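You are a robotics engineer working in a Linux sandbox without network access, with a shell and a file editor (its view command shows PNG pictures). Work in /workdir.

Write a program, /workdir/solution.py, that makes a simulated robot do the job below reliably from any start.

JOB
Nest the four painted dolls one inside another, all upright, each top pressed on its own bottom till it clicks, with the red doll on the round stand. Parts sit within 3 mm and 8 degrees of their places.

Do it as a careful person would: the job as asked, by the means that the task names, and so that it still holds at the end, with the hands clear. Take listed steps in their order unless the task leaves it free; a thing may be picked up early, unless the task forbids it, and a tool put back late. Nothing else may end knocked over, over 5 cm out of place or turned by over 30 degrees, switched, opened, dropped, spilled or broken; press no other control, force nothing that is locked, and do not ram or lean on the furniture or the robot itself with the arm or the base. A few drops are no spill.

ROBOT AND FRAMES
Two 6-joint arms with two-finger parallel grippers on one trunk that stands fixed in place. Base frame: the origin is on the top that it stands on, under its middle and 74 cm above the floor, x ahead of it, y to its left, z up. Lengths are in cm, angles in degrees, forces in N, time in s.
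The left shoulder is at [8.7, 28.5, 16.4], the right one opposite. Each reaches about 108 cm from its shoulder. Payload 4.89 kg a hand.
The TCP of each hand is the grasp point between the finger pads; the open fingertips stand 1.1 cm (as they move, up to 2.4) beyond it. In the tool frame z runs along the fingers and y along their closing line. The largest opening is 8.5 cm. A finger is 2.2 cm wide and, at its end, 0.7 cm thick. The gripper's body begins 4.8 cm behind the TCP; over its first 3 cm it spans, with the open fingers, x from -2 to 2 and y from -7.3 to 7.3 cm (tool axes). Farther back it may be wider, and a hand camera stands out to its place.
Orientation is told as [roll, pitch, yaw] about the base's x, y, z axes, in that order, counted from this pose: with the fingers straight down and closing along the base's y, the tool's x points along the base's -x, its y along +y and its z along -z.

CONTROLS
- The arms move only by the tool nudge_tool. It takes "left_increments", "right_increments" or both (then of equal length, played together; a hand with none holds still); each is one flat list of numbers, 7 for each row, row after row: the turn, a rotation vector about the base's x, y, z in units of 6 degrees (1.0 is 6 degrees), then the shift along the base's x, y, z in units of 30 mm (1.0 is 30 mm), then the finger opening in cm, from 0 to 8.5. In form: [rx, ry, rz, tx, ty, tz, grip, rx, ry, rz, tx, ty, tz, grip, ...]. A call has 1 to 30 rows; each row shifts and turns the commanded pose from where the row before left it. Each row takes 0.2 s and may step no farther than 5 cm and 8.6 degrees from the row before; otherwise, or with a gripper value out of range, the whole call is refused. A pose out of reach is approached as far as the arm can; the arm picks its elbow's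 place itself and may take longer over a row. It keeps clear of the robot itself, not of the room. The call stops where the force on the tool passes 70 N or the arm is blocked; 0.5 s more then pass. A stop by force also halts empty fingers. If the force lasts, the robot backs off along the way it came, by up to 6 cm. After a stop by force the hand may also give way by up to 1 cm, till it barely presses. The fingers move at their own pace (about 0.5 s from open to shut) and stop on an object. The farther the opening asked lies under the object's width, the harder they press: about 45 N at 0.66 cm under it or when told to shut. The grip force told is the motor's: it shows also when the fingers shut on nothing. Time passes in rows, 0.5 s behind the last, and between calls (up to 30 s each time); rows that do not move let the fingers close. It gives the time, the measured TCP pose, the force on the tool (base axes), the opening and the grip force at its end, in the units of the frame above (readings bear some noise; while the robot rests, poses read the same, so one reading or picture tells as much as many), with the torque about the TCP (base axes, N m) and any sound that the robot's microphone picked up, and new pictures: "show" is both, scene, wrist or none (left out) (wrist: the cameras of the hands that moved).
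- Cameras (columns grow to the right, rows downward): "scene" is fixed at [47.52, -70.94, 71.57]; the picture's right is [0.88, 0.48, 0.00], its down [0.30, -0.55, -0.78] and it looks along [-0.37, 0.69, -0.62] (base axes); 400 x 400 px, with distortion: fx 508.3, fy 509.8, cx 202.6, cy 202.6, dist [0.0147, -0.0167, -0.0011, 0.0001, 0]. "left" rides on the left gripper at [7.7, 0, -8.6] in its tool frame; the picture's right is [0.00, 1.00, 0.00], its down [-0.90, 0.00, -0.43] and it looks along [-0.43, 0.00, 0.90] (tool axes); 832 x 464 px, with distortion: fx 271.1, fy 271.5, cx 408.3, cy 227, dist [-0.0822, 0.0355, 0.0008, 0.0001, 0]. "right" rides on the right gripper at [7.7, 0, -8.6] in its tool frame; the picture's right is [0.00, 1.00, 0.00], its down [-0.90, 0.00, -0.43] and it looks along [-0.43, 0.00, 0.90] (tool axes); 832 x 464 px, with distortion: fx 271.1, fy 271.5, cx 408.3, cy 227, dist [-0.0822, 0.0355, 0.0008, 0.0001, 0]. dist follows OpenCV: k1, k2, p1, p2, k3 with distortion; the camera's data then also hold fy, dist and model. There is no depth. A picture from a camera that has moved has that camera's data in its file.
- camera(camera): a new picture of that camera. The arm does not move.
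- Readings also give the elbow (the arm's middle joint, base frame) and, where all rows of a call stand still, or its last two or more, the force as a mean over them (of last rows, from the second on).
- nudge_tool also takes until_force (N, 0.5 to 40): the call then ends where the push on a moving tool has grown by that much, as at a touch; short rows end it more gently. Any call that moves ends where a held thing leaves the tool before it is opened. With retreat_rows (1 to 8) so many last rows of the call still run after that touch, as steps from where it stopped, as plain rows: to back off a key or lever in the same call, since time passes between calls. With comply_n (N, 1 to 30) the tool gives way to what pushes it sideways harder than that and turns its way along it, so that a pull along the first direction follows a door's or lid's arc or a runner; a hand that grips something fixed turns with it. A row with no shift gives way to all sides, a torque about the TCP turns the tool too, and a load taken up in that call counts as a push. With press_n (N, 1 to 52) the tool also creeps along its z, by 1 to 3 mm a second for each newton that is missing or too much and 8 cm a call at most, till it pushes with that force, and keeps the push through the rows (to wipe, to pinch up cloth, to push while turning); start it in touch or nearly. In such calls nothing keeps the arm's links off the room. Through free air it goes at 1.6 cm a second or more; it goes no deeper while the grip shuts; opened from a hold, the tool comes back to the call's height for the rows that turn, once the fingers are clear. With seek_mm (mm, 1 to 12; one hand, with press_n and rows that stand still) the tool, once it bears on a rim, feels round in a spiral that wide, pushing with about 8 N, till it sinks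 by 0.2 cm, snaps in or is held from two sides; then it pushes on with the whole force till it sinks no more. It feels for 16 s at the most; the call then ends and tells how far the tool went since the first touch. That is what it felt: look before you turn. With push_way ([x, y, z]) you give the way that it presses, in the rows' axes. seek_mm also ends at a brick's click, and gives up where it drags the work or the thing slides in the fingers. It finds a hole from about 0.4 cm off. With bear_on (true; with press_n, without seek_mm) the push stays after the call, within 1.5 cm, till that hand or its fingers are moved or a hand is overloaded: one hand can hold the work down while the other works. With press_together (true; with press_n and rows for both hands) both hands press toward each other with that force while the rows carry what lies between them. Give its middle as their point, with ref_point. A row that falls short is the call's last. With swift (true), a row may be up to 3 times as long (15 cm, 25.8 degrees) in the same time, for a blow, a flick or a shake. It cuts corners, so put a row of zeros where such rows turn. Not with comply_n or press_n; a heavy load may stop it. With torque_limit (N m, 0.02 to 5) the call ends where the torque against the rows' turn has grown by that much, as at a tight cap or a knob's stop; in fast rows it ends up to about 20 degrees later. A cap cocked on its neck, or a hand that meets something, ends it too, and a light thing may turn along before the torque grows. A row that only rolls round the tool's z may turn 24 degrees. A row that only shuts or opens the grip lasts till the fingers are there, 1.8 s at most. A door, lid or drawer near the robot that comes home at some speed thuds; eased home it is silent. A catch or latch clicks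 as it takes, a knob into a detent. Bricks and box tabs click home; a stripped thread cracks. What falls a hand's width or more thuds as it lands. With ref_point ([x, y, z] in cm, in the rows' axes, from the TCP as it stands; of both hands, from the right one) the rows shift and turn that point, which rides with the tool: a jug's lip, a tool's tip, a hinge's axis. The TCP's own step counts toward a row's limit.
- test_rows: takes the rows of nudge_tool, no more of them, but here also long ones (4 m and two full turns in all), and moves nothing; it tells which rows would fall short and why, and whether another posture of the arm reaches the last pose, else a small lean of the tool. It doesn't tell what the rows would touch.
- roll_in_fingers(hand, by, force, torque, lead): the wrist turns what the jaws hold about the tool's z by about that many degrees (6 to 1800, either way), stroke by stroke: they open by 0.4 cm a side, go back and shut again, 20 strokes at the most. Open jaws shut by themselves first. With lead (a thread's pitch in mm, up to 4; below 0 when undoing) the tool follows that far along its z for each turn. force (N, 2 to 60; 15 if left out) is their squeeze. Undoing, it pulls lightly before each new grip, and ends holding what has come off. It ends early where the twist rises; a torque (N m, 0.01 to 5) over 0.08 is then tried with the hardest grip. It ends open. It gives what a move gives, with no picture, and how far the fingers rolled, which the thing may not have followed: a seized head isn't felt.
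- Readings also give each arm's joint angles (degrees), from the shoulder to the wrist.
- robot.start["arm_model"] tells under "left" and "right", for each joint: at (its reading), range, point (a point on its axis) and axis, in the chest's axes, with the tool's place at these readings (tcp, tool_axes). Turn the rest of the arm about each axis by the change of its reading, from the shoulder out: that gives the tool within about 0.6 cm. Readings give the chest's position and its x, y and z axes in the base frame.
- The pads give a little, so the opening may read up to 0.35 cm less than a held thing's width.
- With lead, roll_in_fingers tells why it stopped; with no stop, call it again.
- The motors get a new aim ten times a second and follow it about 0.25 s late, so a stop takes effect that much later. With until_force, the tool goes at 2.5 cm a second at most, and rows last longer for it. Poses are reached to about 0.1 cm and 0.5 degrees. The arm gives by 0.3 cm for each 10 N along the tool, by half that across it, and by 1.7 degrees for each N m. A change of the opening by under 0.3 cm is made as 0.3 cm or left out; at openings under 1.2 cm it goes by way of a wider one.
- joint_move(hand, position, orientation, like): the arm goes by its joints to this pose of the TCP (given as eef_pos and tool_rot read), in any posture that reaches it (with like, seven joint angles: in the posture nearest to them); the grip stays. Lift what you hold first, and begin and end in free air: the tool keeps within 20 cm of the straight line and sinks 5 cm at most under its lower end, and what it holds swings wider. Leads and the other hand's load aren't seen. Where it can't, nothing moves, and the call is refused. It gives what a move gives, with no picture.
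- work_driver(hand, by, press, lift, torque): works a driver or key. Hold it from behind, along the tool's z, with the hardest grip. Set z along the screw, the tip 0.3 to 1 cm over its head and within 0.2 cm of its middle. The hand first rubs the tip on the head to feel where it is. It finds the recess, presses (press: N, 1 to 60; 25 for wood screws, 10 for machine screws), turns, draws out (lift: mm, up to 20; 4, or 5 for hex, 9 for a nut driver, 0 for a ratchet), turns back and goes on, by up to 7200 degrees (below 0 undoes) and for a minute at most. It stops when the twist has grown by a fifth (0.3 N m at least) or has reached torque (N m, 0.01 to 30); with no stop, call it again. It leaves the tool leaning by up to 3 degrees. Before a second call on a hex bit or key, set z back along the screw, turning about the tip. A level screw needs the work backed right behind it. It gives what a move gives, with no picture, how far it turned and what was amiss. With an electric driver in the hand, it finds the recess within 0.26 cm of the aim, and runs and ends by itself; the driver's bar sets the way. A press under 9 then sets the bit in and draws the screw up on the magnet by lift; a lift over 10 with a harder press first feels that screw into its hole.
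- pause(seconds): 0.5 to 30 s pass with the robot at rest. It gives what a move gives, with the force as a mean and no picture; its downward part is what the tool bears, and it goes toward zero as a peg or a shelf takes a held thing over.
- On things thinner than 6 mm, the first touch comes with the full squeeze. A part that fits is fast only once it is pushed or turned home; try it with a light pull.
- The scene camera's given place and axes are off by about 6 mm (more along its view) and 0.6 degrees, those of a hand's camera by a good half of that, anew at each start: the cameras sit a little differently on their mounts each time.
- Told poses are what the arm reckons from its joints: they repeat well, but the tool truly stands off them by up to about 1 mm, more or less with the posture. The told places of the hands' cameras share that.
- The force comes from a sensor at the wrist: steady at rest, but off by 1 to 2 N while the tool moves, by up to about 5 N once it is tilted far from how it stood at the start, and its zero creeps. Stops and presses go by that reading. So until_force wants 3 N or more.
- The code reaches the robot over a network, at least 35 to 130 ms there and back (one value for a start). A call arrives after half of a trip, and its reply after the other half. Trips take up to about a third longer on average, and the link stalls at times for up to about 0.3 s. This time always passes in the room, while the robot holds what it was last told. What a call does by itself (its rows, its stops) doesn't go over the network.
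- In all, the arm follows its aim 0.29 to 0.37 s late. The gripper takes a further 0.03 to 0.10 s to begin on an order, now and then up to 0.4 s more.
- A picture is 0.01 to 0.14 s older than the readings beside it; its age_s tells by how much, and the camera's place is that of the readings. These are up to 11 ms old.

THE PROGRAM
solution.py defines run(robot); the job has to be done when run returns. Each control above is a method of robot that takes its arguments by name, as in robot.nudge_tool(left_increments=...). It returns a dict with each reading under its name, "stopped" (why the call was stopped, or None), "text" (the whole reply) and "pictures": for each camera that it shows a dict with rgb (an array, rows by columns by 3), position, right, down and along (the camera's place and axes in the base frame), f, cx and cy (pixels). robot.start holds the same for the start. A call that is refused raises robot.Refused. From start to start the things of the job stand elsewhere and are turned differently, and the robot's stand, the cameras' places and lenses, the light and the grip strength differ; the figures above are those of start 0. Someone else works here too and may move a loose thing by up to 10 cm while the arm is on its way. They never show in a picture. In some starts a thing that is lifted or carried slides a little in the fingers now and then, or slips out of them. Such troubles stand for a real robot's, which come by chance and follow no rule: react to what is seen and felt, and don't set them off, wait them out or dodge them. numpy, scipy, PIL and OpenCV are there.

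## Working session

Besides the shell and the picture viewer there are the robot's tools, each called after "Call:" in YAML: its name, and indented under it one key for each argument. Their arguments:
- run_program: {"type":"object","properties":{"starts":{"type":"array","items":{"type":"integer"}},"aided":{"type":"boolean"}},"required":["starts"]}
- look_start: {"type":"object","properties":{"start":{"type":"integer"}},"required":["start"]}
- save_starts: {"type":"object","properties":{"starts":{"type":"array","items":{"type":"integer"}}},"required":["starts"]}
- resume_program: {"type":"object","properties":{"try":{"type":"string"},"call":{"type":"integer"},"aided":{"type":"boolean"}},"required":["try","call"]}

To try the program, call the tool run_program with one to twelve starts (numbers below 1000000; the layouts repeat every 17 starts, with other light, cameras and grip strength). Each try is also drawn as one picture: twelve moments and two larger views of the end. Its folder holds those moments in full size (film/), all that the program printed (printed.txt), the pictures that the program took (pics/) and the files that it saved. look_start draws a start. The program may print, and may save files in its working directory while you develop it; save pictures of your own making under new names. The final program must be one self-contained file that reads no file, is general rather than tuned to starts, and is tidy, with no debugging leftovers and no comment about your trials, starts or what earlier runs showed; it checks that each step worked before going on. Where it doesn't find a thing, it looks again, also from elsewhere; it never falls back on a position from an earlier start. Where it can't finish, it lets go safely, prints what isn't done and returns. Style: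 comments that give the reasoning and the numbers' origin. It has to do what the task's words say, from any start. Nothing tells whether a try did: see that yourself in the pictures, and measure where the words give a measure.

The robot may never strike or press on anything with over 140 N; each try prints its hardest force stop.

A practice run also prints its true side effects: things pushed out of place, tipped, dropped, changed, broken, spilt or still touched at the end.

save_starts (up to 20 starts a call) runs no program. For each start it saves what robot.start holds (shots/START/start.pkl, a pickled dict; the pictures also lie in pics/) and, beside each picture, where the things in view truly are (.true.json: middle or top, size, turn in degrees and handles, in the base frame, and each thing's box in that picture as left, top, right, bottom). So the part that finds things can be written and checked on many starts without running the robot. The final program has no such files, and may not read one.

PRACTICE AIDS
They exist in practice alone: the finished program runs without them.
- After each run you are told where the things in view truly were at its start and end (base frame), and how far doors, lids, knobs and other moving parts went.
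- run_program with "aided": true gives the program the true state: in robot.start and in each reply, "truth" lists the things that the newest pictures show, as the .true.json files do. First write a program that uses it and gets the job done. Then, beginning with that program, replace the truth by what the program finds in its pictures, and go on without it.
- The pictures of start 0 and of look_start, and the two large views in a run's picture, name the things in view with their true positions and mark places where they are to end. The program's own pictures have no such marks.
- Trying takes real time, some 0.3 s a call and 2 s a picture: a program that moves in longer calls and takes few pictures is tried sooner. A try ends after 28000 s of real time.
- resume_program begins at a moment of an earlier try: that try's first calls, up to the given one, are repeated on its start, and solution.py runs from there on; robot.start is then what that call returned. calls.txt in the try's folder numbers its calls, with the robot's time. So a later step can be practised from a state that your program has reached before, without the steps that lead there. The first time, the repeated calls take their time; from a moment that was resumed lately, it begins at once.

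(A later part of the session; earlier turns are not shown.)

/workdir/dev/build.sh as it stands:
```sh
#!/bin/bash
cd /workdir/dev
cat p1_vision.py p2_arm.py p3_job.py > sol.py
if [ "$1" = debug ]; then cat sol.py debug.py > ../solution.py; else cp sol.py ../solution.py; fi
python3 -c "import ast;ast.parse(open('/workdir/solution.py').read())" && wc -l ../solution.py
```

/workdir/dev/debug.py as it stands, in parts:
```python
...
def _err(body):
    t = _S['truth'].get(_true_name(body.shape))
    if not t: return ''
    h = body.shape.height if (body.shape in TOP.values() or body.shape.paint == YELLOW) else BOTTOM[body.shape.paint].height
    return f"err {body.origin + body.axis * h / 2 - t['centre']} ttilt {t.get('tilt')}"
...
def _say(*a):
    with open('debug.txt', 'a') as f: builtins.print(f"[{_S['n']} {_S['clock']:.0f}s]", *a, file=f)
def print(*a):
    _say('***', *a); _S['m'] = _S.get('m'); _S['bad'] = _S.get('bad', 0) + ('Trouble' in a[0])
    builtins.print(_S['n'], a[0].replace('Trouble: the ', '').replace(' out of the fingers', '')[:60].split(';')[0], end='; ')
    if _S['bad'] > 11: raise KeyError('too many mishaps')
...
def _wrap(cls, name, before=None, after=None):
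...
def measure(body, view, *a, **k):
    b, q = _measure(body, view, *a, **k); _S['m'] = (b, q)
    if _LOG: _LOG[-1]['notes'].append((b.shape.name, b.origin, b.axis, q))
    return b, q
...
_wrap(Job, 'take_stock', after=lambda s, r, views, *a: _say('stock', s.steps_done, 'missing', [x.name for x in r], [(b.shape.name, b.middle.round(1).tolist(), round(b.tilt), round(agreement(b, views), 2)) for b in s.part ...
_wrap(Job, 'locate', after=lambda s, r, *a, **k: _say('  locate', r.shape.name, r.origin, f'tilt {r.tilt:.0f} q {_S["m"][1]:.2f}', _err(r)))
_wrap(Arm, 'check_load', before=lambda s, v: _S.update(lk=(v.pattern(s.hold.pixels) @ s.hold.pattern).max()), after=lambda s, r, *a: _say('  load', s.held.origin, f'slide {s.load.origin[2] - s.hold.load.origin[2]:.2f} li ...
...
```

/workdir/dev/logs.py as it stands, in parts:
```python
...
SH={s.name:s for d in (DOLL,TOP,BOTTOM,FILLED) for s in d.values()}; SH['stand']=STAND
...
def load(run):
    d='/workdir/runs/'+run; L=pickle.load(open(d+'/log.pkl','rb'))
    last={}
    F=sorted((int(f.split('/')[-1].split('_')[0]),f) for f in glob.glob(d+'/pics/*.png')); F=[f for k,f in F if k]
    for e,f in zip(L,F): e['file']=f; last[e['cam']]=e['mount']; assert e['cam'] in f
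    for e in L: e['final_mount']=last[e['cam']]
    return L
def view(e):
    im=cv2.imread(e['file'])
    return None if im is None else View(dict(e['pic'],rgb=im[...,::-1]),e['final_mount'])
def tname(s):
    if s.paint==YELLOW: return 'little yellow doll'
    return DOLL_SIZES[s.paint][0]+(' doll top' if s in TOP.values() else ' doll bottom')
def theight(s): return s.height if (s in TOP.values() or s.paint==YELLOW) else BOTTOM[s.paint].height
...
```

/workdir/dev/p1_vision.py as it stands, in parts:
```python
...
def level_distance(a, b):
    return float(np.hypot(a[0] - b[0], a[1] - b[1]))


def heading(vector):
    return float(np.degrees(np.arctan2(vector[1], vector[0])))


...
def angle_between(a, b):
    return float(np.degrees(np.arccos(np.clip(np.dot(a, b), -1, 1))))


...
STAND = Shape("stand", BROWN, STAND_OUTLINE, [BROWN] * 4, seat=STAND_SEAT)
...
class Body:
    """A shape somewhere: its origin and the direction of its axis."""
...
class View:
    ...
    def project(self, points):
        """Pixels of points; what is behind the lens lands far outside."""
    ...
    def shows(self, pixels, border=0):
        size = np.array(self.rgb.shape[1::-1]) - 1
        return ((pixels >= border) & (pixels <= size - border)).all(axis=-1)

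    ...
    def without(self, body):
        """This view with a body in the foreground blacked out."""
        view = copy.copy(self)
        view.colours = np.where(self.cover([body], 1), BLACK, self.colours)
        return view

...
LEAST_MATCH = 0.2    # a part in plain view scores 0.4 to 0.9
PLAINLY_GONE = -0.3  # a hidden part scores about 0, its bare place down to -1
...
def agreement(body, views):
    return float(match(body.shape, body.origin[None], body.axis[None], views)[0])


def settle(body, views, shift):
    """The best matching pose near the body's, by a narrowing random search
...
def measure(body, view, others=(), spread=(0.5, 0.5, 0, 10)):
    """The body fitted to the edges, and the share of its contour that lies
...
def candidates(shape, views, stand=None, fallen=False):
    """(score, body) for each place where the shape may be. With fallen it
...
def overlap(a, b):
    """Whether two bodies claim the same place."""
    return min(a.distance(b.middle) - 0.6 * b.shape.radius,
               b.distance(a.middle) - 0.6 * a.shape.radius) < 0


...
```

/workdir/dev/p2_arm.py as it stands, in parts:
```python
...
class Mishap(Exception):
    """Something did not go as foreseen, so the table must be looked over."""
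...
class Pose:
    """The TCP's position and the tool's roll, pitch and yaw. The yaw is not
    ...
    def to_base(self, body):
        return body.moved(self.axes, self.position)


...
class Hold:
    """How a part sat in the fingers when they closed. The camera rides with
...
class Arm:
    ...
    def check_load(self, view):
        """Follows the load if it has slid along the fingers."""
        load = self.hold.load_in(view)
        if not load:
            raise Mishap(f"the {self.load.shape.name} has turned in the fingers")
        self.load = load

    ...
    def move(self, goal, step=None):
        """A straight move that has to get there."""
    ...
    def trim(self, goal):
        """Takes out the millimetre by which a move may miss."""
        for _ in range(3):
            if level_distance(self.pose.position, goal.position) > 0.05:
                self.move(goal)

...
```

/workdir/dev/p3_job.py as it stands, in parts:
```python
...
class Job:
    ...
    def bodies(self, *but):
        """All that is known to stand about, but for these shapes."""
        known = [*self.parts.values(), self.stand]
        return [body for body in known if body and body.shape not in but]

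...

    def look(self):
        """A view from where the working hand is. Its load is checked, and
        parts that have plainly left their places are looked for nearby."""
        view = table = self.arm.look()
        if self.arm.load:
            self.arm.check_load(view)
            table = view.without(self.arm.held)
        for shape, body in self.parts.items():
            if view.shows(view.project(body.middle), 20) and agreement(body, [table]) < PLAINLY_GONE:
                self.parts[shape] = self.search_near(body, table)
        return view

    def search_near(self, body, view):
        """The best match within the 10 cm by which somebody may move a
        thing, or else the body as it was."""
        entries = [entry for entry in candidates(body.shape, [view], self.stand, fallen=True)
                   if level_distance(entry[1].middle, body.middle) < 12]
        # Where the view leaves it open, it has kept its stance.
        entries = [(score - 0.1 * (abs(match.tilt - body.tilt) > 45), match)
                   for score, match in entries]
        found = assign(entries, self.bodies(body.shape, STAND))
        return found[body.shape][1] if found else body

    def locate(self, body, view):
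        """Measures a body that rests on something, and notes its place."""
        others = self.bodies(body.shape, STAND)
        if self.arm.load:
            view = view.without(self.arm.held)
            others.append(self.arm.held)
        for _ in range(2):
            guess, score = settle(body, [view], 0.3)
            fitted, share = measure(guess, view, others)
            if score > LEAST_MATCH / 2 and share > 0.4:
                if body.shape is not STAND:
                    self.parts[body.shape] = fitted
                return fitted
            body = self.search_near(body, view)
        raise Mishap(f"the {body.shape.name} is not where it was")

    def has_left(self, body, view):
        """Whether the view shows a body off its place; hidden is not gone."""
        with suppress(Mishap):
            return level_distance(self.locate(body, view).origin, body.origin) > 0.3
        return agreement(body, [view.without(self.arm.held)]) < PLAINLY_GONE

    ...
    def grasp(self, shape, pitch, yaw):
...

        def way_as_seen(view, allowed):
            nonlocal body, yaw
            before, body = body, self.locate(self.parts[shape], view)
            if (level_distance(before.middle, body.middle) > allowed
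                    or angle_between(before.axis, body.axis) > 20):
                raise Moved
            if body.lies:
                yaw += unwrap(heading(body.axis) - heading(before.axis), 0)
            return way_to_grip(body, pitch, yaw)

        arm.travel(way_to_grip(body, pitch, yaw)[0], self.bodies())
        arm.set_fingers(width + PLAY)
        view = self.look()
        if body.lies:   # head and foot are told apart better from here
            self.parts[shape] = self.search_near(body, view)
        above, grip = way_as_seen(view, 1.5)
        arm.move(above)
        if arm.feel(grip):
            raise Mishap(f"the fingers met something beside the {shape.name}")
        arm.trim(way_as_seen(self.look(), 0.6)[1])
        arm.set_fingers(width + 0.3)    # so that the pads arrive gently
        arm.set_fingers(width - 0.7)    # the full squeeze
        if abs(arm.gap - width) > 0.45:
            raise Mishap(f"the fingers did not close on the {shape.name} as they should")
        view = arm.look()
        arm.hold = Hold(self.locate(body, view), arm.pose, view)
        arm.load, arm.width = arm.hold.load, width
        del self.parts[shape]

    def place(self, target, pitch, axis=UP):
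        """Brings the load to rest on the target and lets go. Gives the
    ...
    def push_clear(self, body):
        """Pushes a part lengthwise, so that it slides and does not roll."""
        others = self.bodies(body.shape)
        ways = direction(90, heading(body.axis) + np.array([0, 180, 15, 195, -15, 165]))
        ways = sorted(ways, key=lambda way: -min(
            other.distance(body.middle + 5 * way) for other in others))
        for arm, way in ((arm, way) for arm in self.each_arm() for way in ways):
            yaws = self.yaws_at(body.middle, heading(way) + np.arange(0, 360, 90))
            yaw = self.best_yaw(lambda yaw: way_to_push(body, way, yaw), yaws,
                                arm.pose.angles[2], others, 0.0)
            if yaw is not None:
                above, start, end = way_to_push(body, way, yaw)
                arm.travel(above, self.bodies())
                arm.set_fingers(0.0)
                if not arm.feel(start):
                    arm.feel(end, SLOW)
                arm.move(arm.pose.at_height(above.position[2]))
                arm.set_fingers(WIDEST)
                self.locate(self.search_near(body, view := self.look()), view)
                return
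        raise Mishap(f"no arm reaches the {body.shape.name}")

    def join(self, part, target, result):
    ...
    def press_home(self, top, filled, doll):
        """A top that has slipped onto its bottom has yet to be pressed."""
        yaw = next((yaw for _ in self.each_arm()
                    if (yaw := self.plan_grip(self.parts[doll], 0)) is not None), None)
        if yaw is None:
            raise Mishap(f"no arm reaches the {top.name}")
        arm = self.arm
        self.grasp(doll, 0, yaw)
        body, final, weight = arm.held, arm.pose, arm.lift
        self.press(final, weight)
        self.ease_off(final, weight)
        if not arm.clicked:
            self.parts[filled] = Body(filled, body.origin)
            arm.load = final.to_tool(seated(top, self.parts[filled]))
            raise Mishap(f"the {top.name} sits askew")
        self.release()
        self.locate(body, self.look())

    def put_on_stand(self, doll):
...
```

View /workdir/dev/v.png

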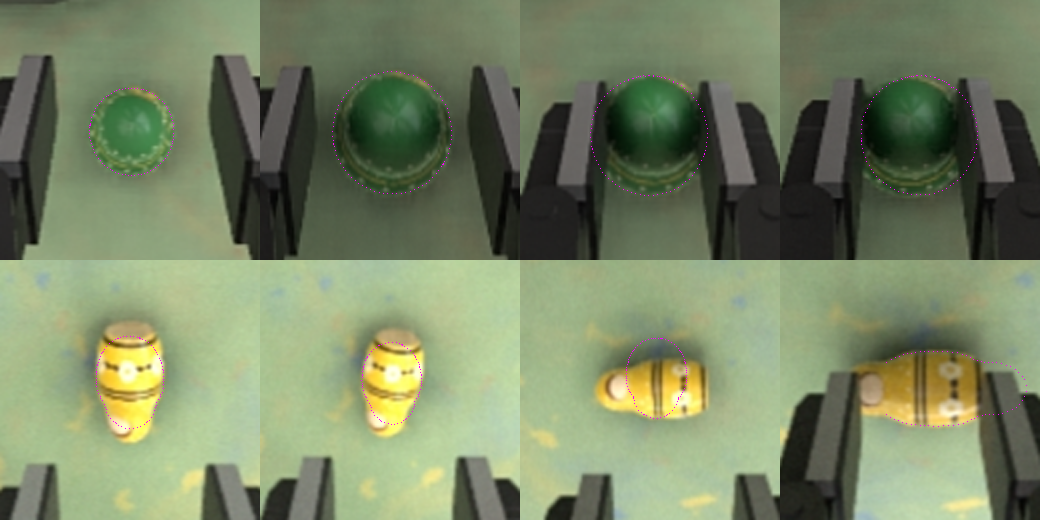

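```bash
cd /workdir/dev; cat > t_alt.py <<'EOF'
from logs import *
import sys,os,time
def terr(b,e):
    t=e['truth'].get(tname(b.shape))
    if not t: return None
    return np.linalg.norm(b.origin+b.axis*theight(b.shape)/2-t['centre']),t['tilt']
def fit(b,v,others):
    g,s=settle(b,[v],0.3); f,q=measure(g,v,others); return agreement(f,[v]),q,f
R=sys.argv[1:]
for r in R:
    L=load(r)
    for e in L:
        names=[n[0] for n in e['notes'] if n[0]!='stand' and not (e['load'] and n[0]==e['load'][0])]
        if not names: continue
        name=names[0]; sh=SH[name]; v=view(e)
        if v is None or tname(sh) not in e['truth']: continue
        pr=[p for p in e['parts'] if p[0]==name] or [n[:3] for n in e['notes'] if n[0]==name]
        body=Body(sh,*pr[0][1:3]); others=[Body(SH[n],o,a) for n,o,a in e['parts'] if n not in('stand',name)]
        stand=[Body(STAND,o,a) for n,o,a in e['parts'] if n=='stand'][0]
        taken=list(others)
        if e['load']:
            h=Pose(*e['pose']).to_base(Body(SH[e['load'][0]],*e['load'][1:])); v=v.without(h); others.append(h)
        s,q,f=fit(body,v,others)
        if q>0.75 and not body.lies and terr(f,e)[0]<0.3: continue
        t=time.time()
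        C=[c for c in candidates(sh,[v],stand,True) if level_distance(c[1].middle,body.middle)<12 and c[0]>LEAST_MATCH and not any(overlap(c[1],o) for o in taken)]
        A=sorted((fit(c[1],v,others) for c in C),key=lambda x:-x[0]-x[1])
        D=[a for a in A if angle_between(a[2].axis,f.axis)>20 or level_distance(a[2].middle,f.middle)>0.5]
        print(r,e['n'],name[:12],'L' if e['load'] else '',f'gap {e["gap"]:.1f} own s{s:.2f} q{q:.2f} t{f.tilt:.0f} err {terr(f,e)[0]:.2f}/{terr(f,e)[1]}',' | '.join(f's{a[0]:.2f} q{a[1]:.2f} t{a[2].tilt:.0f} h{heading(a[2].axis):.0f} err {terr(a[2],e)[0]:.2f}' for a in D[:2]),f'{time.time()-t:.1f}s')
EOF
(OMP_NUM_THREADS=1 python3 t_alt.py 015_start4 015_start7 014_start3 > a.txt &  OMP_NUM_THREADS=1 python3 t_alt.py 015_start6 015_start10 015_start13 015_start0 > b.txt; wait); cat a.txt b.txt
```

```text
015_start4 151 yellow doll  gap 3.5 own s0.55 q0.34 t93 err 0.31/93 s0.63 q0.99 t93 h-149 err 0.06 | s0.37 q0.41 t0 h0 err 1.05 0.3s
015_start4 174 yellow doll  gap 3.5 own s0.61 q0.93 t93 err 0.05/93 s0.56 q0.53 t0 h0 err 1.23 | s0.48 q0.42 t93 h27 err 0.53 0.4s
015_start4 183 yellow doll  gap 3.0 own s0.64 q0.48 t0 err 1.22/93 s0.58 q0.97 t93 h-149 err 0.06 | s0.49 q0.40 t93 h31 err 0.54 0.3s
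015_start4 187 yellow doll  gap 3.0 own s0.37 q0.40 t0 err 1.39/93 s0.27 q0.40 t93 h28 err 0.70 | s0.15 q0.50 t93 h30 err 1.21 0.4s
015_start4 224 yellow doll  gap 3.5 own s0.47 q0.44 t93 err 0.22/93 s0.58 q0.97 t93 h-149 err 0.06 | s0.43 q0.62 t0 h0 err 1.09 0.3s
015_start4 247 yellow doll  gap 3.5 own s0.57 q0.96 t93 err 0.07/93 s0.66 q0.62 t0 h0 err 1.24 | s0.54 q0.39 t93 h29 err 0.57 0.3s
015_start4 256 yellow doll  gap 3.0 own s0.39 q0.50 t0 err 1.33/93 s0.64 q0.98 t93 h-149 err 0.06 | s0.51 q0.53 t93 h14 err 0.23 0.3s
015_start4 260 yellow doll  gap 3.0 own s0.22 q0.29 t0 err 1.52/93 s0.37 q0.76 t93 h-149 err 0.06 | s0.27 q0.64 t93 h26 err 1.29 0.3s
015_start4 272 yellow doll  gap 3.5 own s0.57 q0.35 t93 err 0.47/93 s0.65 q0.99 t93 h-149 err 0.05 | s0.51 q0.51 t0 h0 err 1.23 0.3s
015_start4 294 yellow doll  gap 3.5 own s0.69 q0.91 t93 err 0.07/93 s0.63 q0.77 t0 h0 err 1.01 0.2s
015_start4 298 yellow doll  gap 3.5 own s0.49 q0.86 t93 err 0.13/93 s0.48 q0.49 t0 h0 err 1.18 | s0.43 q0.49 t93 h29 err 0.56 0.5s
015_start4 302 yellow doll  gap 2.0 own s0.48 q0.78 t93 err 0.18/93 s0.40 q0.69 t0 h0 err 1.19 | s0.40 q0.69 t0 h0 err 1.19 0.5s
015_start4 318 yellow doll  gap 3.6 own s0.75 q0.92 t93 err 0.05/93 s0.69 q0.74 t0 h0 err 1.01 | s0.48 q0.54 t93 h-169 err 0.81 0.2s
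015_start4 328 yellow doll  gap 3.6 own s0.72 q0.94 t93 err 0.08/93 s0.53 q0.55 t0 h0 err 1.14 | s0.42 q0.43 t93 h177 err 0.96 0.2s
015_start4 332 yellow doll  gap 3.6 own s0.50 q0.94 t93 err 0.07/93 s0.37 q0.62 t0 h0 err 1.15 | s0.25 q0.43 t93 h145 err 0.42 0.3s
015_start4 336 yellow doll  gap 2.0 own s0.36 q0.87 t93 err 0.09/93 s0.35 q0.49 t93 h-175 err 0.45 | s0.22 q0.59 t0 h0 err 1.24 0.6s
015_start4 406 green top  gap 2.4 own s0.81 q0.71 t0 err 0.06/0 s0.60 q0.35 t103 h4 err 0.96 | s0.59 q0.34 t103 h4 err 0.97 0.3s
015_start4 492 blue top  gap 4.8 own s0.87 q0.71 t0 err 0.03/0 s0.53 q0.29 t103 h-116 err 1.39 | s0.46 q0.27 t103 h-136 err 1.40 0.2s
015_start4 500 blue top  gap 3.3 own s0.88 q0.71 t0 err 0.03/0 s0.69 q0.52 t103 h-97 err 1.11 | s0.65 q0.54 t103 h-88 err 1.12 0.3s
015_start7 128 green bottom L gap 1.5 own s0.66 q0.69 t0 err 0.06/0 s0.09 q0.80 t85 h168 err 1.09 | s0.04 q0.81 t85 h166 err 1.09 0.4s
015_start7 234 green top  gap 3.8 own s0.70 q0.48 t0 err 0.15/0 s0.51 q0.27 t103 h-172 err 0.66 | s0.51 q0.22 t103 h17 err 0.88 0.2s
015_start7 239 green top  gap 2.3 own s0.78 q0.38 t0 err 0.10/0 s0.59 q0.27 t103 h168 err 0.67 | s0.56 q0.27 t103 h-62 err 0.71 0.3s
015_start7 360 green top  gap 3.8 own s0.70 q0.57 t0 err 0.13/0 s0.52 q0.27 t103 h-82 err 0.72 | s0.52 q0.18 t103 h20 err 0.75 0.6s
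015_start7 364 green top  gap 2.3 own s0.71 q0.47 t0 err 0.28/0 s0.62 q0.24 t103 h-35 err 0.73 | s0.56 q0.24 t103 h159 err 0.86 0.2s
015_start7 398 green top  gap 2.4 own s0.62 q0.75 t0 err 0.09/0 s0.53 q0.33 t103 h-126 err 1.09 | s0.48 q0.36 t103 h-122 err 1.01 0.3s
015_start7 409 green bottom L gap 2.4 own s0.50 q0.65 t0 err 0.09/0 s0.33 q0.69 t90 h-139 err 1.68 | s0.07 q0.72 t90 h-133 err 1.35 0.2s
015_start7 435 green doll  gap 2.4 own s0.47 q0.74 t0 err 0.05/0 s0.46 q0.43 t93 h-139 err 2.25 | s0.46 q0.41 t93 h-139 err 2.25 0.3s
015_start7 479 blue top  gap 3.3 own s0.85 q0.73 t0 err 0.14/0 s0.67 q0.43 t103 h-132 err 1.21 | s0.65 q0.34 t103 h-124 err 1.21 0.3s
014_start3 126 green bottom L gap 1.4 own s0.70 q0.58 t0 err 0.08/0 s0.21 q0.51 t85 h-173 err 1.82 | s0.05 q0.61 t85 h176 err 1.78 0.4s
014_start3 136 green bottom  gap 3.0 own s0.55 q0.74 t0 err 0.08/0  0.3s
014_start3 154 green top  gap 3.8 own s0.77 q0.56 t0 err 0.12/0 s0.65 q0.30 t103 h115 err 1.10 | s0.64 q0.21 t103 h72 err 1.14 0.2s
014_start3 158 green top  gap 2.4 own s0.79 q0.62 t0 err 0.13/0 s0.70 q0.38 t103 h92 err 0.92 | s0.65 q0.34 t103 h87 err 1.35 0.3s
014_start3 173 green bottom L gap 2.4 own s0.53 q0.70 t0 err 0.09/0 s0.22 q0.58 t90 h160 err 1.66 | s0.20 q0.56 t90 h132 err 1.56 0.4s
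014_start3 239 blue top  gap 3.3 own s0.77 q0.68 t0 err 0.06/0 s0.65 q0.40 t103 h140 err 1.33 | s0.69 q0.33 t103 h142 err 1.35 0.3s
015_start6 128 green bottom L gap 1.4 own s0.12 q0.49 t0 err 0.22/0  0.3s
015_start6 152 green top  gap 2.4 own s0.75 q0.68 t0 err 0.07/0 s0.63 q0.41 t103 h161 err 1.05 | s0.60 q0.40 t103 h161 err 1.04 0.2s
015_start6 200 green top  gap 2.4 own s0.62 q0.71 t0 err 0.09/0 s0.55 q0.39 t103 h177 err 1.04 | s0.51 q0.36 t103 h-178 err 1.19 0.2s
015_start6 211 green bottom L gap 2.4 own s0.12 q0.00 t0 err 0.15/0  0.2s
015_start6 262 green top  gap 2.4 own s0.56 q0.71 t0 err 0.06/0 s0.46 q0.43 t103 h-97 err 1.03 | s0.41 q0.42 t103 h-90 err 1.00 0.3s
015_start6 299 green doll  gap 2.4 own s0.72 q0.71 t0 err 0.07/0 s0.71 q0.40 t93 h87 err 2.37 | s0.68 q0.42 t93 h83 err 2.38 0.3s
015_start6 687 red bottom w L gap 3.8 own s-0.76 q0.35 t0 err 1.76/24 s0.24 q0.54 t90 h163 err 1.62 | s0.22 q0.55 t90 h159 err 1.61 0.2s
015_start6 748 red bottom w L gap 4.0 own s0.51 q0.51 t0 err 1.30/24  0.1s
015_start6 751 red bottom w L gap 4.0 own s0.05 q0.72 t0 err 1.40/24  0.0s
015_start6 763 red bottom w L gap 4.0 own s-0.14 q0.24 t0 err 1.29/0 s0.62 q0.99 t0 h0 err 0.13 0.1s
015_start10 123 green bottom L gap 1.4 own s0.67 q0.56 t0 err 0.13/0 s0.23 q0.56 t85 h173 err 1.77 | s0.22 q0.53 t85 h173 err 1.76 0.4s
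015_start10 130 green bottom  gap 3.0 own s0.61 q0.67 t0 err 0.13/0  0.2s
015_start10 157 green bottom L gap 2.4 own s0.47 q0.50 t0 err 0.12/0 s-0.02 q0.63 t90 h165 err 1.89 0.2s
015_start10 185 green doll  gap 2.4 own s0.64 q0.74 t0 err 0.14/1 s0.59 q0.46 t93 h-178 err 2.19 | s0.61 q0.37 t93 h176 err 2.18 0.3s
015_start10 195 blue bottom L gap 2.4 own s0.65 q0.73 t0 err 0.09/0 s0.08 q0.69 t85 h-175 err 1.94 | s0.14 q0.62 t85 h156 err 1.76 0.2s
015_start10 213 blue top  gap 4.8 own s0.73 q0.75 t0 err 0.09/0 s0.44 q0.28 t103 h-178 err 1.39 | s0.45 q0.23 t103 h159 err 1.39 0.4s
015_start10 234 blue bottom  L gap 3.3 own s0.31 q0.74 t0 err 0.07/0  0.1s
015_start10 251 blue doll  gap 4.8 own s0.71 q0.71 t0 err 0.11/0 s0.31 q0.31 t93 h169 err 1.79 | s0.31 q0.25 t93 h-174 err 2.39 0.2s
015_start13 122 green bottom L gap 1.4 own s0.68 q0.64 t0 err 0.09/0 s0.15 q0.51 t85 h163 err 1.53 0.6s
015_start13 129 green bottom  gap 3.0 own s0.64 q0.73 t0 err 0.06/0  0.2s
015_start13 157 green bottom L gap 2.4 own s0.47 q0.71 t0 err 0.06/0 s0.08 q0.72 t90 h157 err 1.69 | s0.18 q0.61 t90 h132 err 1.64 0.3s
015_start13 182 green doll  gap 2.4 own s0.56 q0.74 t0 err 0.05/1 s0.50 q0.43 t93 h159 err 3.38 | s0.53 q0.36 t93 h154 err 2.87 0.3s
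015_start13 226 blue top  gap 3.3 own s0.70 q0.74 t0 err 0.07/0 s0.57 q0.39 t103 h133 err 1.32 | s0.49 q0.39 t103 h163 err 1.34 0.2s
015_start0 200 yellow doll  gap 1.5 own s0.50 q0.64 t0 err 0.05/1 s0.28 q0.41 t93 h-59 err 1.23 | s0.27 q0.39 t93 h-59 err 1.23 0.3s
015_start0 353 green bottom  gap 3.0 own s0.60 q0.73 t0 err 0.06/0  0.2s
```

```bash
cd /workdir/dev; python3 - <<'EOF'
p=open('p3_job.py').read()
old=p[p.index("    def look(self):"):p.index("    def has_left(self")]
new='''    def look(self):
        """A view of the table from where the working hand is. Its load is
        checked, and parts that have plainly left their places are sought."""
        view = self.arm.look()
        if self.arm.load:
            self.arm.check_load(view)
            view = view.without(self.arm.held)
        for shape, body in self.parts.items():
            if view.shows(view.project(body.middle), 20) and agreement(body, [view]) < PLAINLY_GONE:
                self.parts[shape] = self.search_near(body, view) or body
        return view

    def search_near(self, body, view):
        """The body as it fits best, in any stance and within the 10 cm by
        which somebody may move it; None if it fits nowhere. Colours alone
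        would take a lying doll for a standing one, so edges count as much."""
        others = self.bodies(body.shape, STAND) + ([self.arm.held] if self.arm.load else [])
        guesses = [settle(body, [view], 0.3)[0]]
        if body.shape is not STAND:
            guesses += [guess for score, guess in candidates(body.shape, [view], self.stand, True)
                        if score > LEAST_MATCH and level_distance(guess.middle, body.middle) < 12
                        and not any(overlap(guess, other) for other in others)]
        best, most = None, 0.6
        for guess in guesses:
            fitted, share = measure(guess, view, others)
            score = agreement(fitted, [view])
            worth = score + share + 0.1 * (guess is guesses[0])
            if score > LEAST_MATCH / 2 and share > 0.3 and worth > most:
                best, most = fitted, worth
        return best

    def locate(self, body, view):
        """Measures a body that rests on something, and notes its place."""
        found = self.search_near(body, view)
        if not found:
            raise Mishap(f"the {body.shape.name} is not where it was")
        if body.shape is not STAND:
            self.parts[body.shape] = found
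        return found

'''
p=p.replace(old,new)
p=p.replace("return agreement(body, [view.without(self.arm.held)]) < PLAINLY_GONE","return agreement(body, [view]) < PLAINLY_GONE")
old=p[p.index("        view = self.look()\n        if body.lies:"):p.index("        arm.move(above)\n")]
p=p.replace(old,"        above, grip = way_as_seen(1.5)\n")
p=p.replace('''        def way_as_seen(view, allowed):
            nonlocal body, yaw
            before, body = body, self.locate(self.parts[shape], view)
''','''        def way_as_seen(allowed):
            nonlocal body, yaw
            view = self.look()
            before, body = body, self.locate(self.parts[shape], view)
''')
p=p.replace("arm.trim(way_as_seen(self.look(), 0.6)[1])","arm.trim(way_as_seen(0.6)[1])")
p=p.replace("                self.locate(self.search_near(body, view := self.look()), view)\n","                self.locate(body, self.look())\n")
p=p.replace('''        view = arm.look()
        arm.hold = Hold(self.locate(body, view), arm.pose, view)
''','''        view = arm.look()
        seen = self.locate(body, view)
        if level_distance(seen.middle, body.middle) > 0.8 or angle_between(seen.axis, body.axis) > 20:
            raise Mishap(f"the {shape.name} sits badly in the fingers")
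        arm.hold = Hold(seen, arm.pose, view)
''')
open('p3_job.py','w').write(p)
d=open('debug.py').read()
d=d.replace('''_wrap(Job, 'locate', after=lambda s, r, *a, **k: _say('  locate', r.shape.name, r.origin, f'tilt {r.tilt:.0f} q {_S["m"][1]:.2f}', _err(r)))''',
'''_wrap(Job, 'locate', after=lambda s, r, body, view: _say('  locate', r.shape.name, r.origin, f'tilt {r.tilt:.0f} s {agreement(r, [view]):.2f} q {_S["q"].get(id(r), -1):.2f}', _err(r)))''')
d=d.replace("_S['m'] = (b, q)\n","_S['m'] = (b, q); _S.setdefault('q', {})[id(b)] = q\n")
open('debug.py','w').write(d)
EOF
./build.sh debug
```

```text
1692 ../solution.py
```

Call:
run_program:
  starts: [2,5,6,8,9,11,12,14,15,16]
  aided: true

```text
start 2: the program ran to its end; ended at 412 s after 501 calls; force stops 0; side effects: none; picture: runs/016_start2/film.png
truly, at the start (base frame, cm): red doll bottom middle [36.9, -18.3, 2.7], turned -26.0 degrees; blue doll bottom middle [34.9, 30.6, 2.2], turned 7.0 degrees; green doll bottom middle [9.2, 5.0, 1.6], turned 1.0 degrees; little yellow doll middle [18.3, 1.5, 2.0], turned -16.0 degrees; green doll top middle [33.8, 42.0, 1.9], turned -133.0 degrees; blue doll top middle [27.2, -6.9, 2.7], turned -94.0 degrees; red doll top middle [25.5, 41.1, 3.4], turned -7.0 degrees
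truly, at the end (base frame, cm): red doll bottom middle [30.6, 10.0, 4.3], turned -28.0 degrees; red doll top middle [30.6, 10.0, 10.0], turned -22.0 degrees
501 The dolls are nested and on the stand.;

start 5: the program ran to its end; ended at 476 s after 483 calls; force stops 0; side effects: none; picture: runs/016_start5/film.png
truly, at the start (base frame, cm): red doll bottom middle [19.5, -11.6, 2.7], turned -12.0 degrees; blue doll bottom middle [32.6, -11.1, 2.2], turned -109.0 degrees; green doll bottom middle [46.1, -28.5, 1.6], turned -81.0 degrees; little yellow doll middle [16.9, -25.4, 2.0], turned -65.0 degrees; green doll top middle [42.4, 27.8, 1.9], turned 19.0 degrees; blue doll top middle [38.1, -18.8, 2.7], turned 70.0 degrees; red doll top middle [29.8, 19.6, 3.4], turned -13.0 degrees
truly, at the end (base frame, cm): red doll bottom middle [25.4, 0.1, 4.3], turned -7.0 degrees; blue doll bottom middle [25.5, 0.1, 4.2], turned -92.0 degrees; little yellow doll middle [25.6, 0.2, 4.8], turned -34.0 degrees; green doll top middle [25.5, 0.1, 7.1], turned 34.0 degrees; blue doll top middle [25.5, 0.1, 8.5], turned 81.0 degrees; red doll top middle [25.4, 0.1, 10.0], turned -4.0 degrees
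483 The dolls are nested and on the stand.;

start 6: the program ran to its end; ended at 432 s after 522 calls; force stops 0; side effects: none; picture: runs/016_start6/film.png
truly, at the start (base frame, cm): red doll bottom middle [25.3, -12.4, 2.7], turned 63.0 degrees; blue doll bottom middle [40.2, 11.2, 2.2], turned -147.0 degrees; green doll bottom middle [10.9, 0.7, 1.6], turned -34.0 degrees; little yellow doll middle [5.1, 11.5, 2.0], turned 53.0 degrees; green doll top middle [33.0, -2.9, 1.9], turned -24.0 degrees; blue doll top middle [10.5, -23.7, 2.7], turned 179.0 degrees; red doll top middle [19.7, 36.7, 3.4], turned -1.0 degrees
truly, at the end (base frame, cm): red doll bottom middle [20.5, 5.0, 4.3], turned 52.0 degrees; red doll top middle [20.5, 5.0, 10.0], turned 5.0 degrees
522 The dolls are nested and on the stand.;

start 8: the program ran to its end; ended at 425 s after 394 calls; force stops 0; side effects: none; picture: runs/016_start8/film.png
truly, at the start (base frame, cm): red doll bottom middle [38.1, 8.0, 2.7], turned -127.0 degrees; blue doll bottom middle [50.5, 5.2, 2.2], turned -75.0 degrees; green doll bottom middle [29.9, -20.2, 1.6], turned 16.0 degrees; little yellow doll middle [16.7, 0.7, 2.0], turned 16.0 degrees; green doll top middle [39.1, 24.8, 1.9], turned -27.0 degrees; blue doll top middle [11.5, -10.8, 2.7], turned 123.0 degrees; red doll top middle [28.3, 21.7, 3.4], turned 73.0 degrees
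truly, at the end (base frame, cm): red doll bottom middle [25.2, 3.2, 4.3], turned -138.0 degrees; red doll top middle [25.2, 3.2, 10.0], turned 65.0 degrees; paint pot middle [31.8, 67.2, 2.6], turned 45.0 degrees; paint brush middle [21.2, 58.0, 0.6], turned 120.0 degrees
394 The dolls are nested and on the stand.;

start 9: the program ran to its end; ended at 413 s after 459 calls; force stops 0; side effects: none; picture: runs/016_start9/film.png
truly, at the start (base frame, cm): red doll bottom middle [39.7, -10.0, 2.7], turned 98.0 degrees; blue doll bottom middle [19.0, 5.3, 2.2], turned 11.0 degrees; green doll bottom middle [15.4, -24.6, 1.6], turned -170.0 degrees; little yellow doll middle [38.0, 7.2, 2.0], turned 142.0 degrees; green doll top middle [44.7, 8.5, 1.9], turned -75.0 degrees; blue doll top middle [21.7, -7.3, 2.7], turned -52.0 degrees; red doll top middle [19.2, 17.1, 3.4], turned -164.0 degrees
truly, at the end (base frame, cm): red doll bottom middle [30.4, 0.0, 4.3], turned 87.0 degrees; blue doll bottom middle [30.5, 0.1, 4.2], turned -4.0 degrees; green doll bottom middle [30.6, 0.3, 4.0], turned -126.0 degrees; little yellow doll middle [30.8, 0.4, 4.8], turned -176.0 degrees; green doll top middle [30.6, 0.3, 7.1], turned -32.0 degrees; blue doll top middle [30.5, 0.1, 8.5], turned -53.0 degrees; red doll top middle [30.4, 0.0, 10.0], turned 175.0 degrees
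459 The dolls are nested and on the stand.;

start 11: the program ran to its end; ended at 432 s after 423 calls; force stops 0; side effects: none; picture: runs/016_start11/film.png
truly, at the start (base frame, cm): red doll bottom middle [26.7, 28.7, 2.7], turned -139.0 degrees; blue doll bottom middle [31.0, 41.8, 2.2], turned -89.0 degrees; green doll bottom middle [29.7, -4.7, 1.6], turned 60.0 degrees; little yellow doll middle [25.3, 7.6, 2.0], turned 143.0 degrees; green doll top middle [31.8, 4.1, 1.9], turned 16.0 degrees; blue doll top middle [44.0, -3.0, 2.7], turned -171.0 degrees; red doll top middle [37.4, 24.0, 3.4], turned -123.0 degrees
truly, at the end (base frame, cm): red doll bottom middle [30.6, 15.0, 4.3], turned -142.0 degrees; red doll top middle [30.6, 15.0, 10.0], turned -118.0 degrees
423 The dolls are nested and on the stand.;

start 12: the program ran to its end; ended at 371 s after 363 calls; force stops 0; side effects: none; picture: runs/016_start12/film.png
truly, at the start (base frame, cm): red doll bottom middle [22.8, 9.8, 2.7], turned -94.0 degrees; blue doll bottom middle [29.6, 21.7, 2.2], turned -98.0 degrees; green doll bottom middle [36.8, 14.6, 1.6], turned 37.0 degrees; little yellow doll middle [9.1, -6.0, 2.0], turned -52.0 degrees; green doll top middle [39.8, 21.2, 1.9], turned -72.0 degrees; blue doll top middle [34.4, -20.6, 2.7], turned 166.0 degrees; red doll top middle [44.9, -7.4, 3.4], turned -143.0 degrees
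truly, at the end (base frame, cm): red doll bottom middle [30.5, -0.1, 4.3], turned -97.0 degrees; red doll top middle [30.5, -0.1, 10.0], turned -146.0 degrees
363 The dolls are nested and on the stand.;

start 14: the program ran to its end; ended at 454 s after 523 calls; force stops 0; side effects: none; picture: runs/016_start14/film.png
truly, at the start (base frame, cm): red doll bottom middle [12.4, -2.8, 2.7], turned 27.0 degrees; blue doll bottom middle [32.2, -12.7, 2.2], turned 172.0 degrees; green doll bottom middle [5.3, -25.0, 1.6], turned 170.0 degrees; little yellow doll middle [36.9, -5.4, 2.0], turned -110.0 degrees; green doll top middle [30.2, 14.1, 1.9], turned 156.0 degrees; blue doll top middle [22.6, -9.9, 2.7], turned 4.0 degrees; red doll top middle [24.4, 35.7, 3.4], turned -139.0 degrees
truly, at the end (base frame, cm): red doll bottom middle [30.5, -0.1, 4.3], turned 28.0 degrees; red doll top middle [30.5, -0.1, 10.0], turned -146.0 degrees
523 The dolls are nested and on the stand.;

start 15: the program ran to its end; ended at 616 s after 680 calls; force stops 0; side effects: none; picture: runs/016_start15/film.png
truly, at the start (base frame, cm): red doll bottom middle [38.4, -7.8, 2.7], turned 125.0 degrees; blue doll bottom middle [46.1, 18.2, 2.2], turned 163.0 degrees; green doll bottom middle [31.4, -17.2, 1.6], turned -117.0 degrees; little yellow doll middle [40.2, 20.2, 2.0], turned 135.0 degrees; green doll top middle [23.1, 36.1, 1.9], turned -152.0 degrees; blue doll top middle [13.8, -21.3, 2.7], turned 54.0 degrees; red doll top middle [13.1, 9.5, 3.4], turned -107.0 degrees
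truly, at the end (base frame, cm): red doll bottom middle [30.6, 5.0, 4.3], turned 130.0 degrees; red doll top middle [30.6, 5.0, 10.0], turned -111.0 degrees
384 blue top slipped; 450 blue top slipped; 680 The dolls are nested and on the stand.;

start 16: the program ran to its end; ended at 464 s after 418 calls; force stops 0; side effects: none; picture: runs/016_start16/film.png
truly, at the start (base frame, cm): red doll bottom middle [36.6, -4.2, 2.7], turned -14.0 degrees; blue doll bottom middle [25.5, 14.0, 2.2], turned 27.0 degrees; green doll bottom middle [14.4, -2.9, 1.6], turned -146.0 degrees; little yellow doll middle [21.1, -6.3, 2.0], turned 141.0 degrees; green doll top middle [41.2, 4.6, 1.9], turned -129.0 degrees; blue doll top middle [27.1, -14.4, 2.7], turned 148.0 degrees; red doll top middle [15.0, 12.0, 3.4], turned 134.0 degrees
truly, at the end (base frame, cm): red doll bottom middle [25.6, 0.1, 4.3], turned -1.0 degrees; blue doll top middle [25.6, 0.0, 8.5], turned -180.0 degrees; red doll top middle [25.6, 0.1, 10.0], turned 150.0 degrees
288 A part has moved; 310 red top slipped; 418 The dolls are nested and on the stand.;
```

```bash
cd /workdir/dev; grep -vE 'stock|PLAN|calib' ../runs/016_start9/debug.txt | cut -c1-200
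```

```text
[133 107s] STEP stage ['green bottom']
[163 119s]   locate green bottom [ 15.39 -24.68   0.  ] tilt 0 s 0.91 q 0.96 err [-0.01 -0.08  0.04] ttilt 0
[167 124s]   locate green bottom [ 15.35 -24.68   0.  ] tilt 0 s 0.90 q 0.89 err [-0.05 -0.08  0.04] ttilt 0
[171 127s]   locate green bottom [ 15.38 -24.73   0.  ] tilt 0 s 0.76 q 0.71 err [-0.02 -0.03  0.04] ttilt 0
[179 133s]   load [ 25.93 -19.94   1.53] slide 0.00 like 0.94 tilt 0 gap 3.33 err [-0.06 -0.04 -0.03] ttilt 0
[182 135s]   load [ 26.03 -20.09   1.54] slide 0.00 like 0.94 tilt 0 gap 3.33 err [-0.06 -0.09 -0.02] ttilt 0
[188 142s]   push 1.0
[188 142s]   lower True off [-0.02 -0.05 -0.  ] clicked False gap 3.33
[192 145s]   locate green bottom [ 25.99 -20.06   0.  ] tilt 0 s 0.91 q 0.99 err [-0.01 -0.06  0.04] ttilt 0
[201 152s]   locate yellow doll [38.02  7.2   0.  ] tilt 0 s 0.88 q 0.91 err [ 0.02 -0.    0.  ] ttilt 0
[205 157s]   locate yellow doll [37.97  7.18  0.  ] tilt 0 s 0.78 q 1.00 err [-0.03 -0.02  0.  ] ttilt 0
[212 163s]   locate yellow doll [37.97  7.21  0.  ] tilt 0 s 0.74 q 0.81 err [-0.03  0.01  0.  ] ttilt 1
[221 172s]   load [ 33.56 -18.69   4.78] slide 0.00 like 0.93 tilt 0 gap 1.48 err [-0.05 -0.08 -0.02] ttilt 1
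[221 172s]   locate green bottom [ 26.08 -20.01   0.  ] tilt 0 s 0.95 q 1.00 err [ 0.08 -0.01  0.04] ttilt 0
[224 175s]   load [ 26.06 -19.95   4.74] slide 0.00 like 0.81 tilt 0 gap 1.48 err [-0.03 -0.05  0.04] ttilt 1
[224 175s]   locate green bottom [ 25.99 -20.03   0.  ] tilt 0 s 0.66 q 0.84 err [-0.01 -0.03  0.04] ttilt 0
[228 182s]   push 0.6
[228 182s]   lower True off [0.08 0.01 0.33] clicked False gap 1.48
[232 185s]   locate green bottom with a doll in it [ 26.01 -20.03   0.  ] tilt 0 s 0.60 q 0.84 err [ 0.01 -0.03  0.04] ttilt 0
[240 191s]   locate green top [44.63  8.49  0.  ] tilt 0 s 0.61 q 0.97 err [-0.07 -0.01  0.01] ttilt 0
[244 196s]   locate green top [44.62  8.49  0.  ] tilt 0 s 0.53 q 0.95 err [-0.08 -0.01  0.01] ttilt 0
[248 200s]   locate green top [44.62  8.47  0.  ] tilt 0 s 0.58 q 0.81 err [-0.08 -0.03  0.01] ttilt 0
[257 210s]   load [ 33.54 -18.55   5.91] slide 0.00 like 0.97 tilt 0 gap 2.35 err [-0.06 -0.05  0.02] ttilt 0
[257 210s]   locate green bottom with a doll in it [ 26.09 -20.02   0.  ] tilt 0 s 0.53 q 1.00 err [ 0.09 -0.02  0.04] ttilt 0
[260 212s]   load [ 26.12 -20.01   5.92] slide 0.00 like 0.93 tilt 0 gap 2.35 err [-0.08 -0.01 -0.07] ttilt 0
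[260 212s]   locate green bottom with a doll in it [ 26.   -20.05   0.  ] tilt 0 s 0.48 q 0.85 err [-0.   -0.05  0.04] ttilt 0
[263 217s]   heard snap stopped stopped in row 6 (right hand): the force on the tool changed by as much as was asked; the commanded pose now l [26.09, -20.02, 6.77] [0.1, 0.5, 0.3]
[263 217s]   push 0.4
[263 217s]   lower True off [0.02 0.   0.07] clicked True gap 2.35
[267 220s]   locate green doll [ 26.03 -20.03   0.  ] tilt 0 s 0.48 q 0.93 err [-0.07 -0.03  0.04] ttilt 0
[274 224s]   locate green doll [ 26.05 -20.01   0.  ] tilt 0 s 0.45 q 0.92 err [-0.05 -0.01  0.04] ttilt 0
[278 229s]   locate green doll [ 26.04 -20.04   0.  ] tilt 0 s 0.39 q 0.89 err [-0.06 -0.04  0.04] ttilt 0
[282 233s]   locate green doll [ 26.05 -19.97   0.  ] tilt 0 s 0.47 q 0.78 err [-0.05 -0.07  0.04] ttilt 0
[291 243s]   load [21.87 12.32  5.85] slide 0.00 like 0.96 tilt 0 gap 2.35 err [-0.04 -0.07 -0.01] ttilt 0
[291 243s]   locate blue bottom [19.01  5.33  0.  ] tilt 0 s 0.90 q 1.00 err [ 0.01  0.03 -0.02] ttilt 0
[294 246s]   load [18.94  5.36  5.85] slide 0.00 like 0.90 tilt 0 gap 2.35 err [ 0.04 -0.05 -0.01] ttilt 1
[294 246s]   locate blue bottom [18.96  5.25  0.  ] tilt 0 s 0.61 q 0.86 err [-0.04 -0.05 -0.02] ttilt 0
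[300 255s]   push 0.8
[300 255s]   lower True off [ 0.07  0.07 -0.  ] clicked False gap 2.35
[304 258s]   locate blue bottom with a doll in it [18.99  5.28  0.  ] tilt 0 s 0.45 q 0.81 err [-0.01 -0.02 -0.02] ttilt 0
[312 263s]   locate blue top [21.77 -7.35  0.  ] tilt 0 s 0.65 q 0.89 err [ 0.07 -0.05 -0.03] ttilt 0
[316 269s]   locate blue top [21.72 -7.44  0.  ] tilt 0 s 0.54 q 0.84 err [ 0.02 -0.14 -0.03] ttilt 0
[321 273s]   locate blue top [21.7  -7.46  0.  ] tilt 0 s 0.53 q 0.73 err [-0.   -0.06 -0.03] ttilt 0
[330 282s]   load [21.71 12.42  8.57] slide 0.00 like 0.95 tilt 0 gap 3.27 err [-0.09 -0.08  0.04] ttilt 0
[330 282s]   locate blue bottom with a doll in it [18.99  5.31  0.  ] tilt 0 s 0.49 q 1.00 err [-0.01  0.01 -0.02] ttilt 0
[333 285s]   load [19.03  5.34  8.47] slide 0.00 like 0.93 tilt 0 gap 3.27 err [-0.07 -0.06  0.04] ttilt 0
[333 285s]   locate blue bottom with a doll in it [18.99  5.26  0.  ] tilt 0 s 0.30 q 0.85 err [-0.01 -0.04 -0.02] ttilt 0
[339 292s]   heard snap stopped stopped in row 6 (right hand): the force on the tool changed by as much as was asked; the commanded pose now l [19.0, 5.35, 8.45] [-0.1, 0.2, 0.1]
[339 292s]   push -0.4
[339 292s]   lower True off [0.03 0.03 0.1 ] clicked True gap 3.27
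[343 296s]   locate blue doll [18.99  5.35  0.  ] tilt 0 s 0.58 q 0.91 err [-0.01 -0.05 -0.02] ttilt 0
[350 299s]   locate blue doll [19.02  5.34  0.  ] tilt 0 s 0.58 q 0.93 err [ 0.02 -0.06 -0.02] ttilt 0
[354 305s]   locate blue doll [19.01  5.31  0.  ] tilt 0 s 0.52 q 0.87 err [ 0.01 -0.09 -0.02] ttilt 0
[358 309s]   locate blue doll [19.03  5.31  0.  ] tilt 0 s 0.55 q 0.77 err [ 0.03 -0.09 -0.02] ttilt 0
[366 317s]   load [44.7   3.1   6.94] slide 0.00 like 0.96 tilt 0 gap 3.27 err [-0.01 -0.    0.02] ttilt 0
[366 317s]   locate red bottom [41.18 -3.96  0.  ] tilt 0 s 0.89 q 1.00 err [0.08 0.04 0.03] ttilt 0
[369 320s]   load [41.17 -4.03  6.94] slide 0.00 like 0.95 tilt 0 gap 3.27 err [ 0.06 -0.03  0.02] ttilt 0
[369 320s]   locate red bottom [41.13 -4.    0.  ] tilt 0 s 0.53 q 0.86 err [0.03 0.   0.03] ttilt 0
[374 329s]   push 1.5
[374 329s]   lower True off [-0.01  0.05  0.01] clicked False gap 3.27
[378 332s]   locate red bottom with a doll in it [41.14 -4.02  0.  ] tilt 0 s 0.49 q 0.96 err [ 0.04 -0.02  0.03] ttilt 0
[386 338s]   locate red top [19.24 17.14  0.  ] tilt 0 s 0.74 q 0.90 err [0.04 0.04 0.02] ttilt 0
[390 344s]   locate red top [19.19 17.02  0.  ] tilt 0 s 0.69 q 0.97 err [-0.01 -0.08  0.02] ttilt 0
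[395 349s]   locate red top [19.24 17.01  0.  ] tilt 0 s 0.74 q 0.92 err [-0.06 -0.09  0.02] ttilt 0
[403 357s]   load [46.85  1.12 11.13] slide 0.00 like 0.95 tilt 0 gap 4.2 err [-0.04 -0.06 -0.05] ttilt 0
[403 357s]   locate red bottom with a doll in it [41.18 -3.96  0.  ] tilt 0 s 0.59 q 0.99 err [0.08 0.04 0.03] ttilt 0
[406 360s]   load [41.22 -3.95 11.06] slide 0.00 like 0.95 tilt 0 gap 4.2 err [ 0.02 -0.05 -0.02] ttilt 0
[406 360s]   locate red bottom with a doll in it [41.18 -3.99  0.  ] tilt 0 s 0.23 q 0.98 err [0.08 0.01 0.03] ttilt 0
[411 368s]   heard snap stopped stopped in row 5 (right hand): the force on the tool changed by as much as was asked; the commanded pose now l [41.11, -4.03, 9.96] [-0.4, -1.0, -0.2]
[411 368s]   push 0.3
[411 368s]   lower True off [-0.04 -0.06  0.02] clicked True gap 4.2
[415 371s]   locate red doll [41.13 -3.98  0.  ] tilt 0 s 0.76 q 0.96 err [0.03 0.02 0.03] ttilt 0
[422 374s]   locate red doll [41.13 -3.98  0.  ] tilt 0 s 0.72 q 0.96 err [0.03 0.02 0.03] ttilt 0
[426 380s]   locate red doll [41.14 -4.01  0.  ] tilt 0 s 0.72 q 0.92 err [ 0.04 -0.01  0.03] ttilt 0
[431 385s]   locate red doll [41.15 -4.02  0.  ] tilt 0 s 0.77 q 0.91 err [-0.05 -0.02  0.03] ttilt 0
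[439 391s]   load [36.93  4.29  3.43] slide 0.00 like 0.93 tilt 0 gap 4.2 err [ 0.03 -0.01  0.06] ttilt 0
[439 391s]   locate stand [30.54  0.    0.  ] tilt 0 s 0.96 q 0.99 
[442 393s]   load [30.48 -0.03  3.36] slide 0.00 like 0.94 tilt 0 gap 4.2 err [-0.02 -0.03 -0.01] ttilt 0
[450 402s]   push 2.5
[451 403s]   lower True off [-0.06  0.    0.1 ] clicked False gap 4.2
[455 406s]   locate red doll [30.4   0.05  1.6 ] tilt 0 s 0.73 q 0.98 err [-0.    0.05  0.03] ttilt 0
[455 406s]   centred True seen off [-0.03  0.07  1.6 ] stand [30.43 -0.02  0.  ] [30.5  -0.01  0.  ] true [30.4, 0.0, 4.3]
[459 413s] *** The dolls are nested and on the stand.
[459 413s] wall 507
[459 413s] end; cpu 20 pictures 62
```

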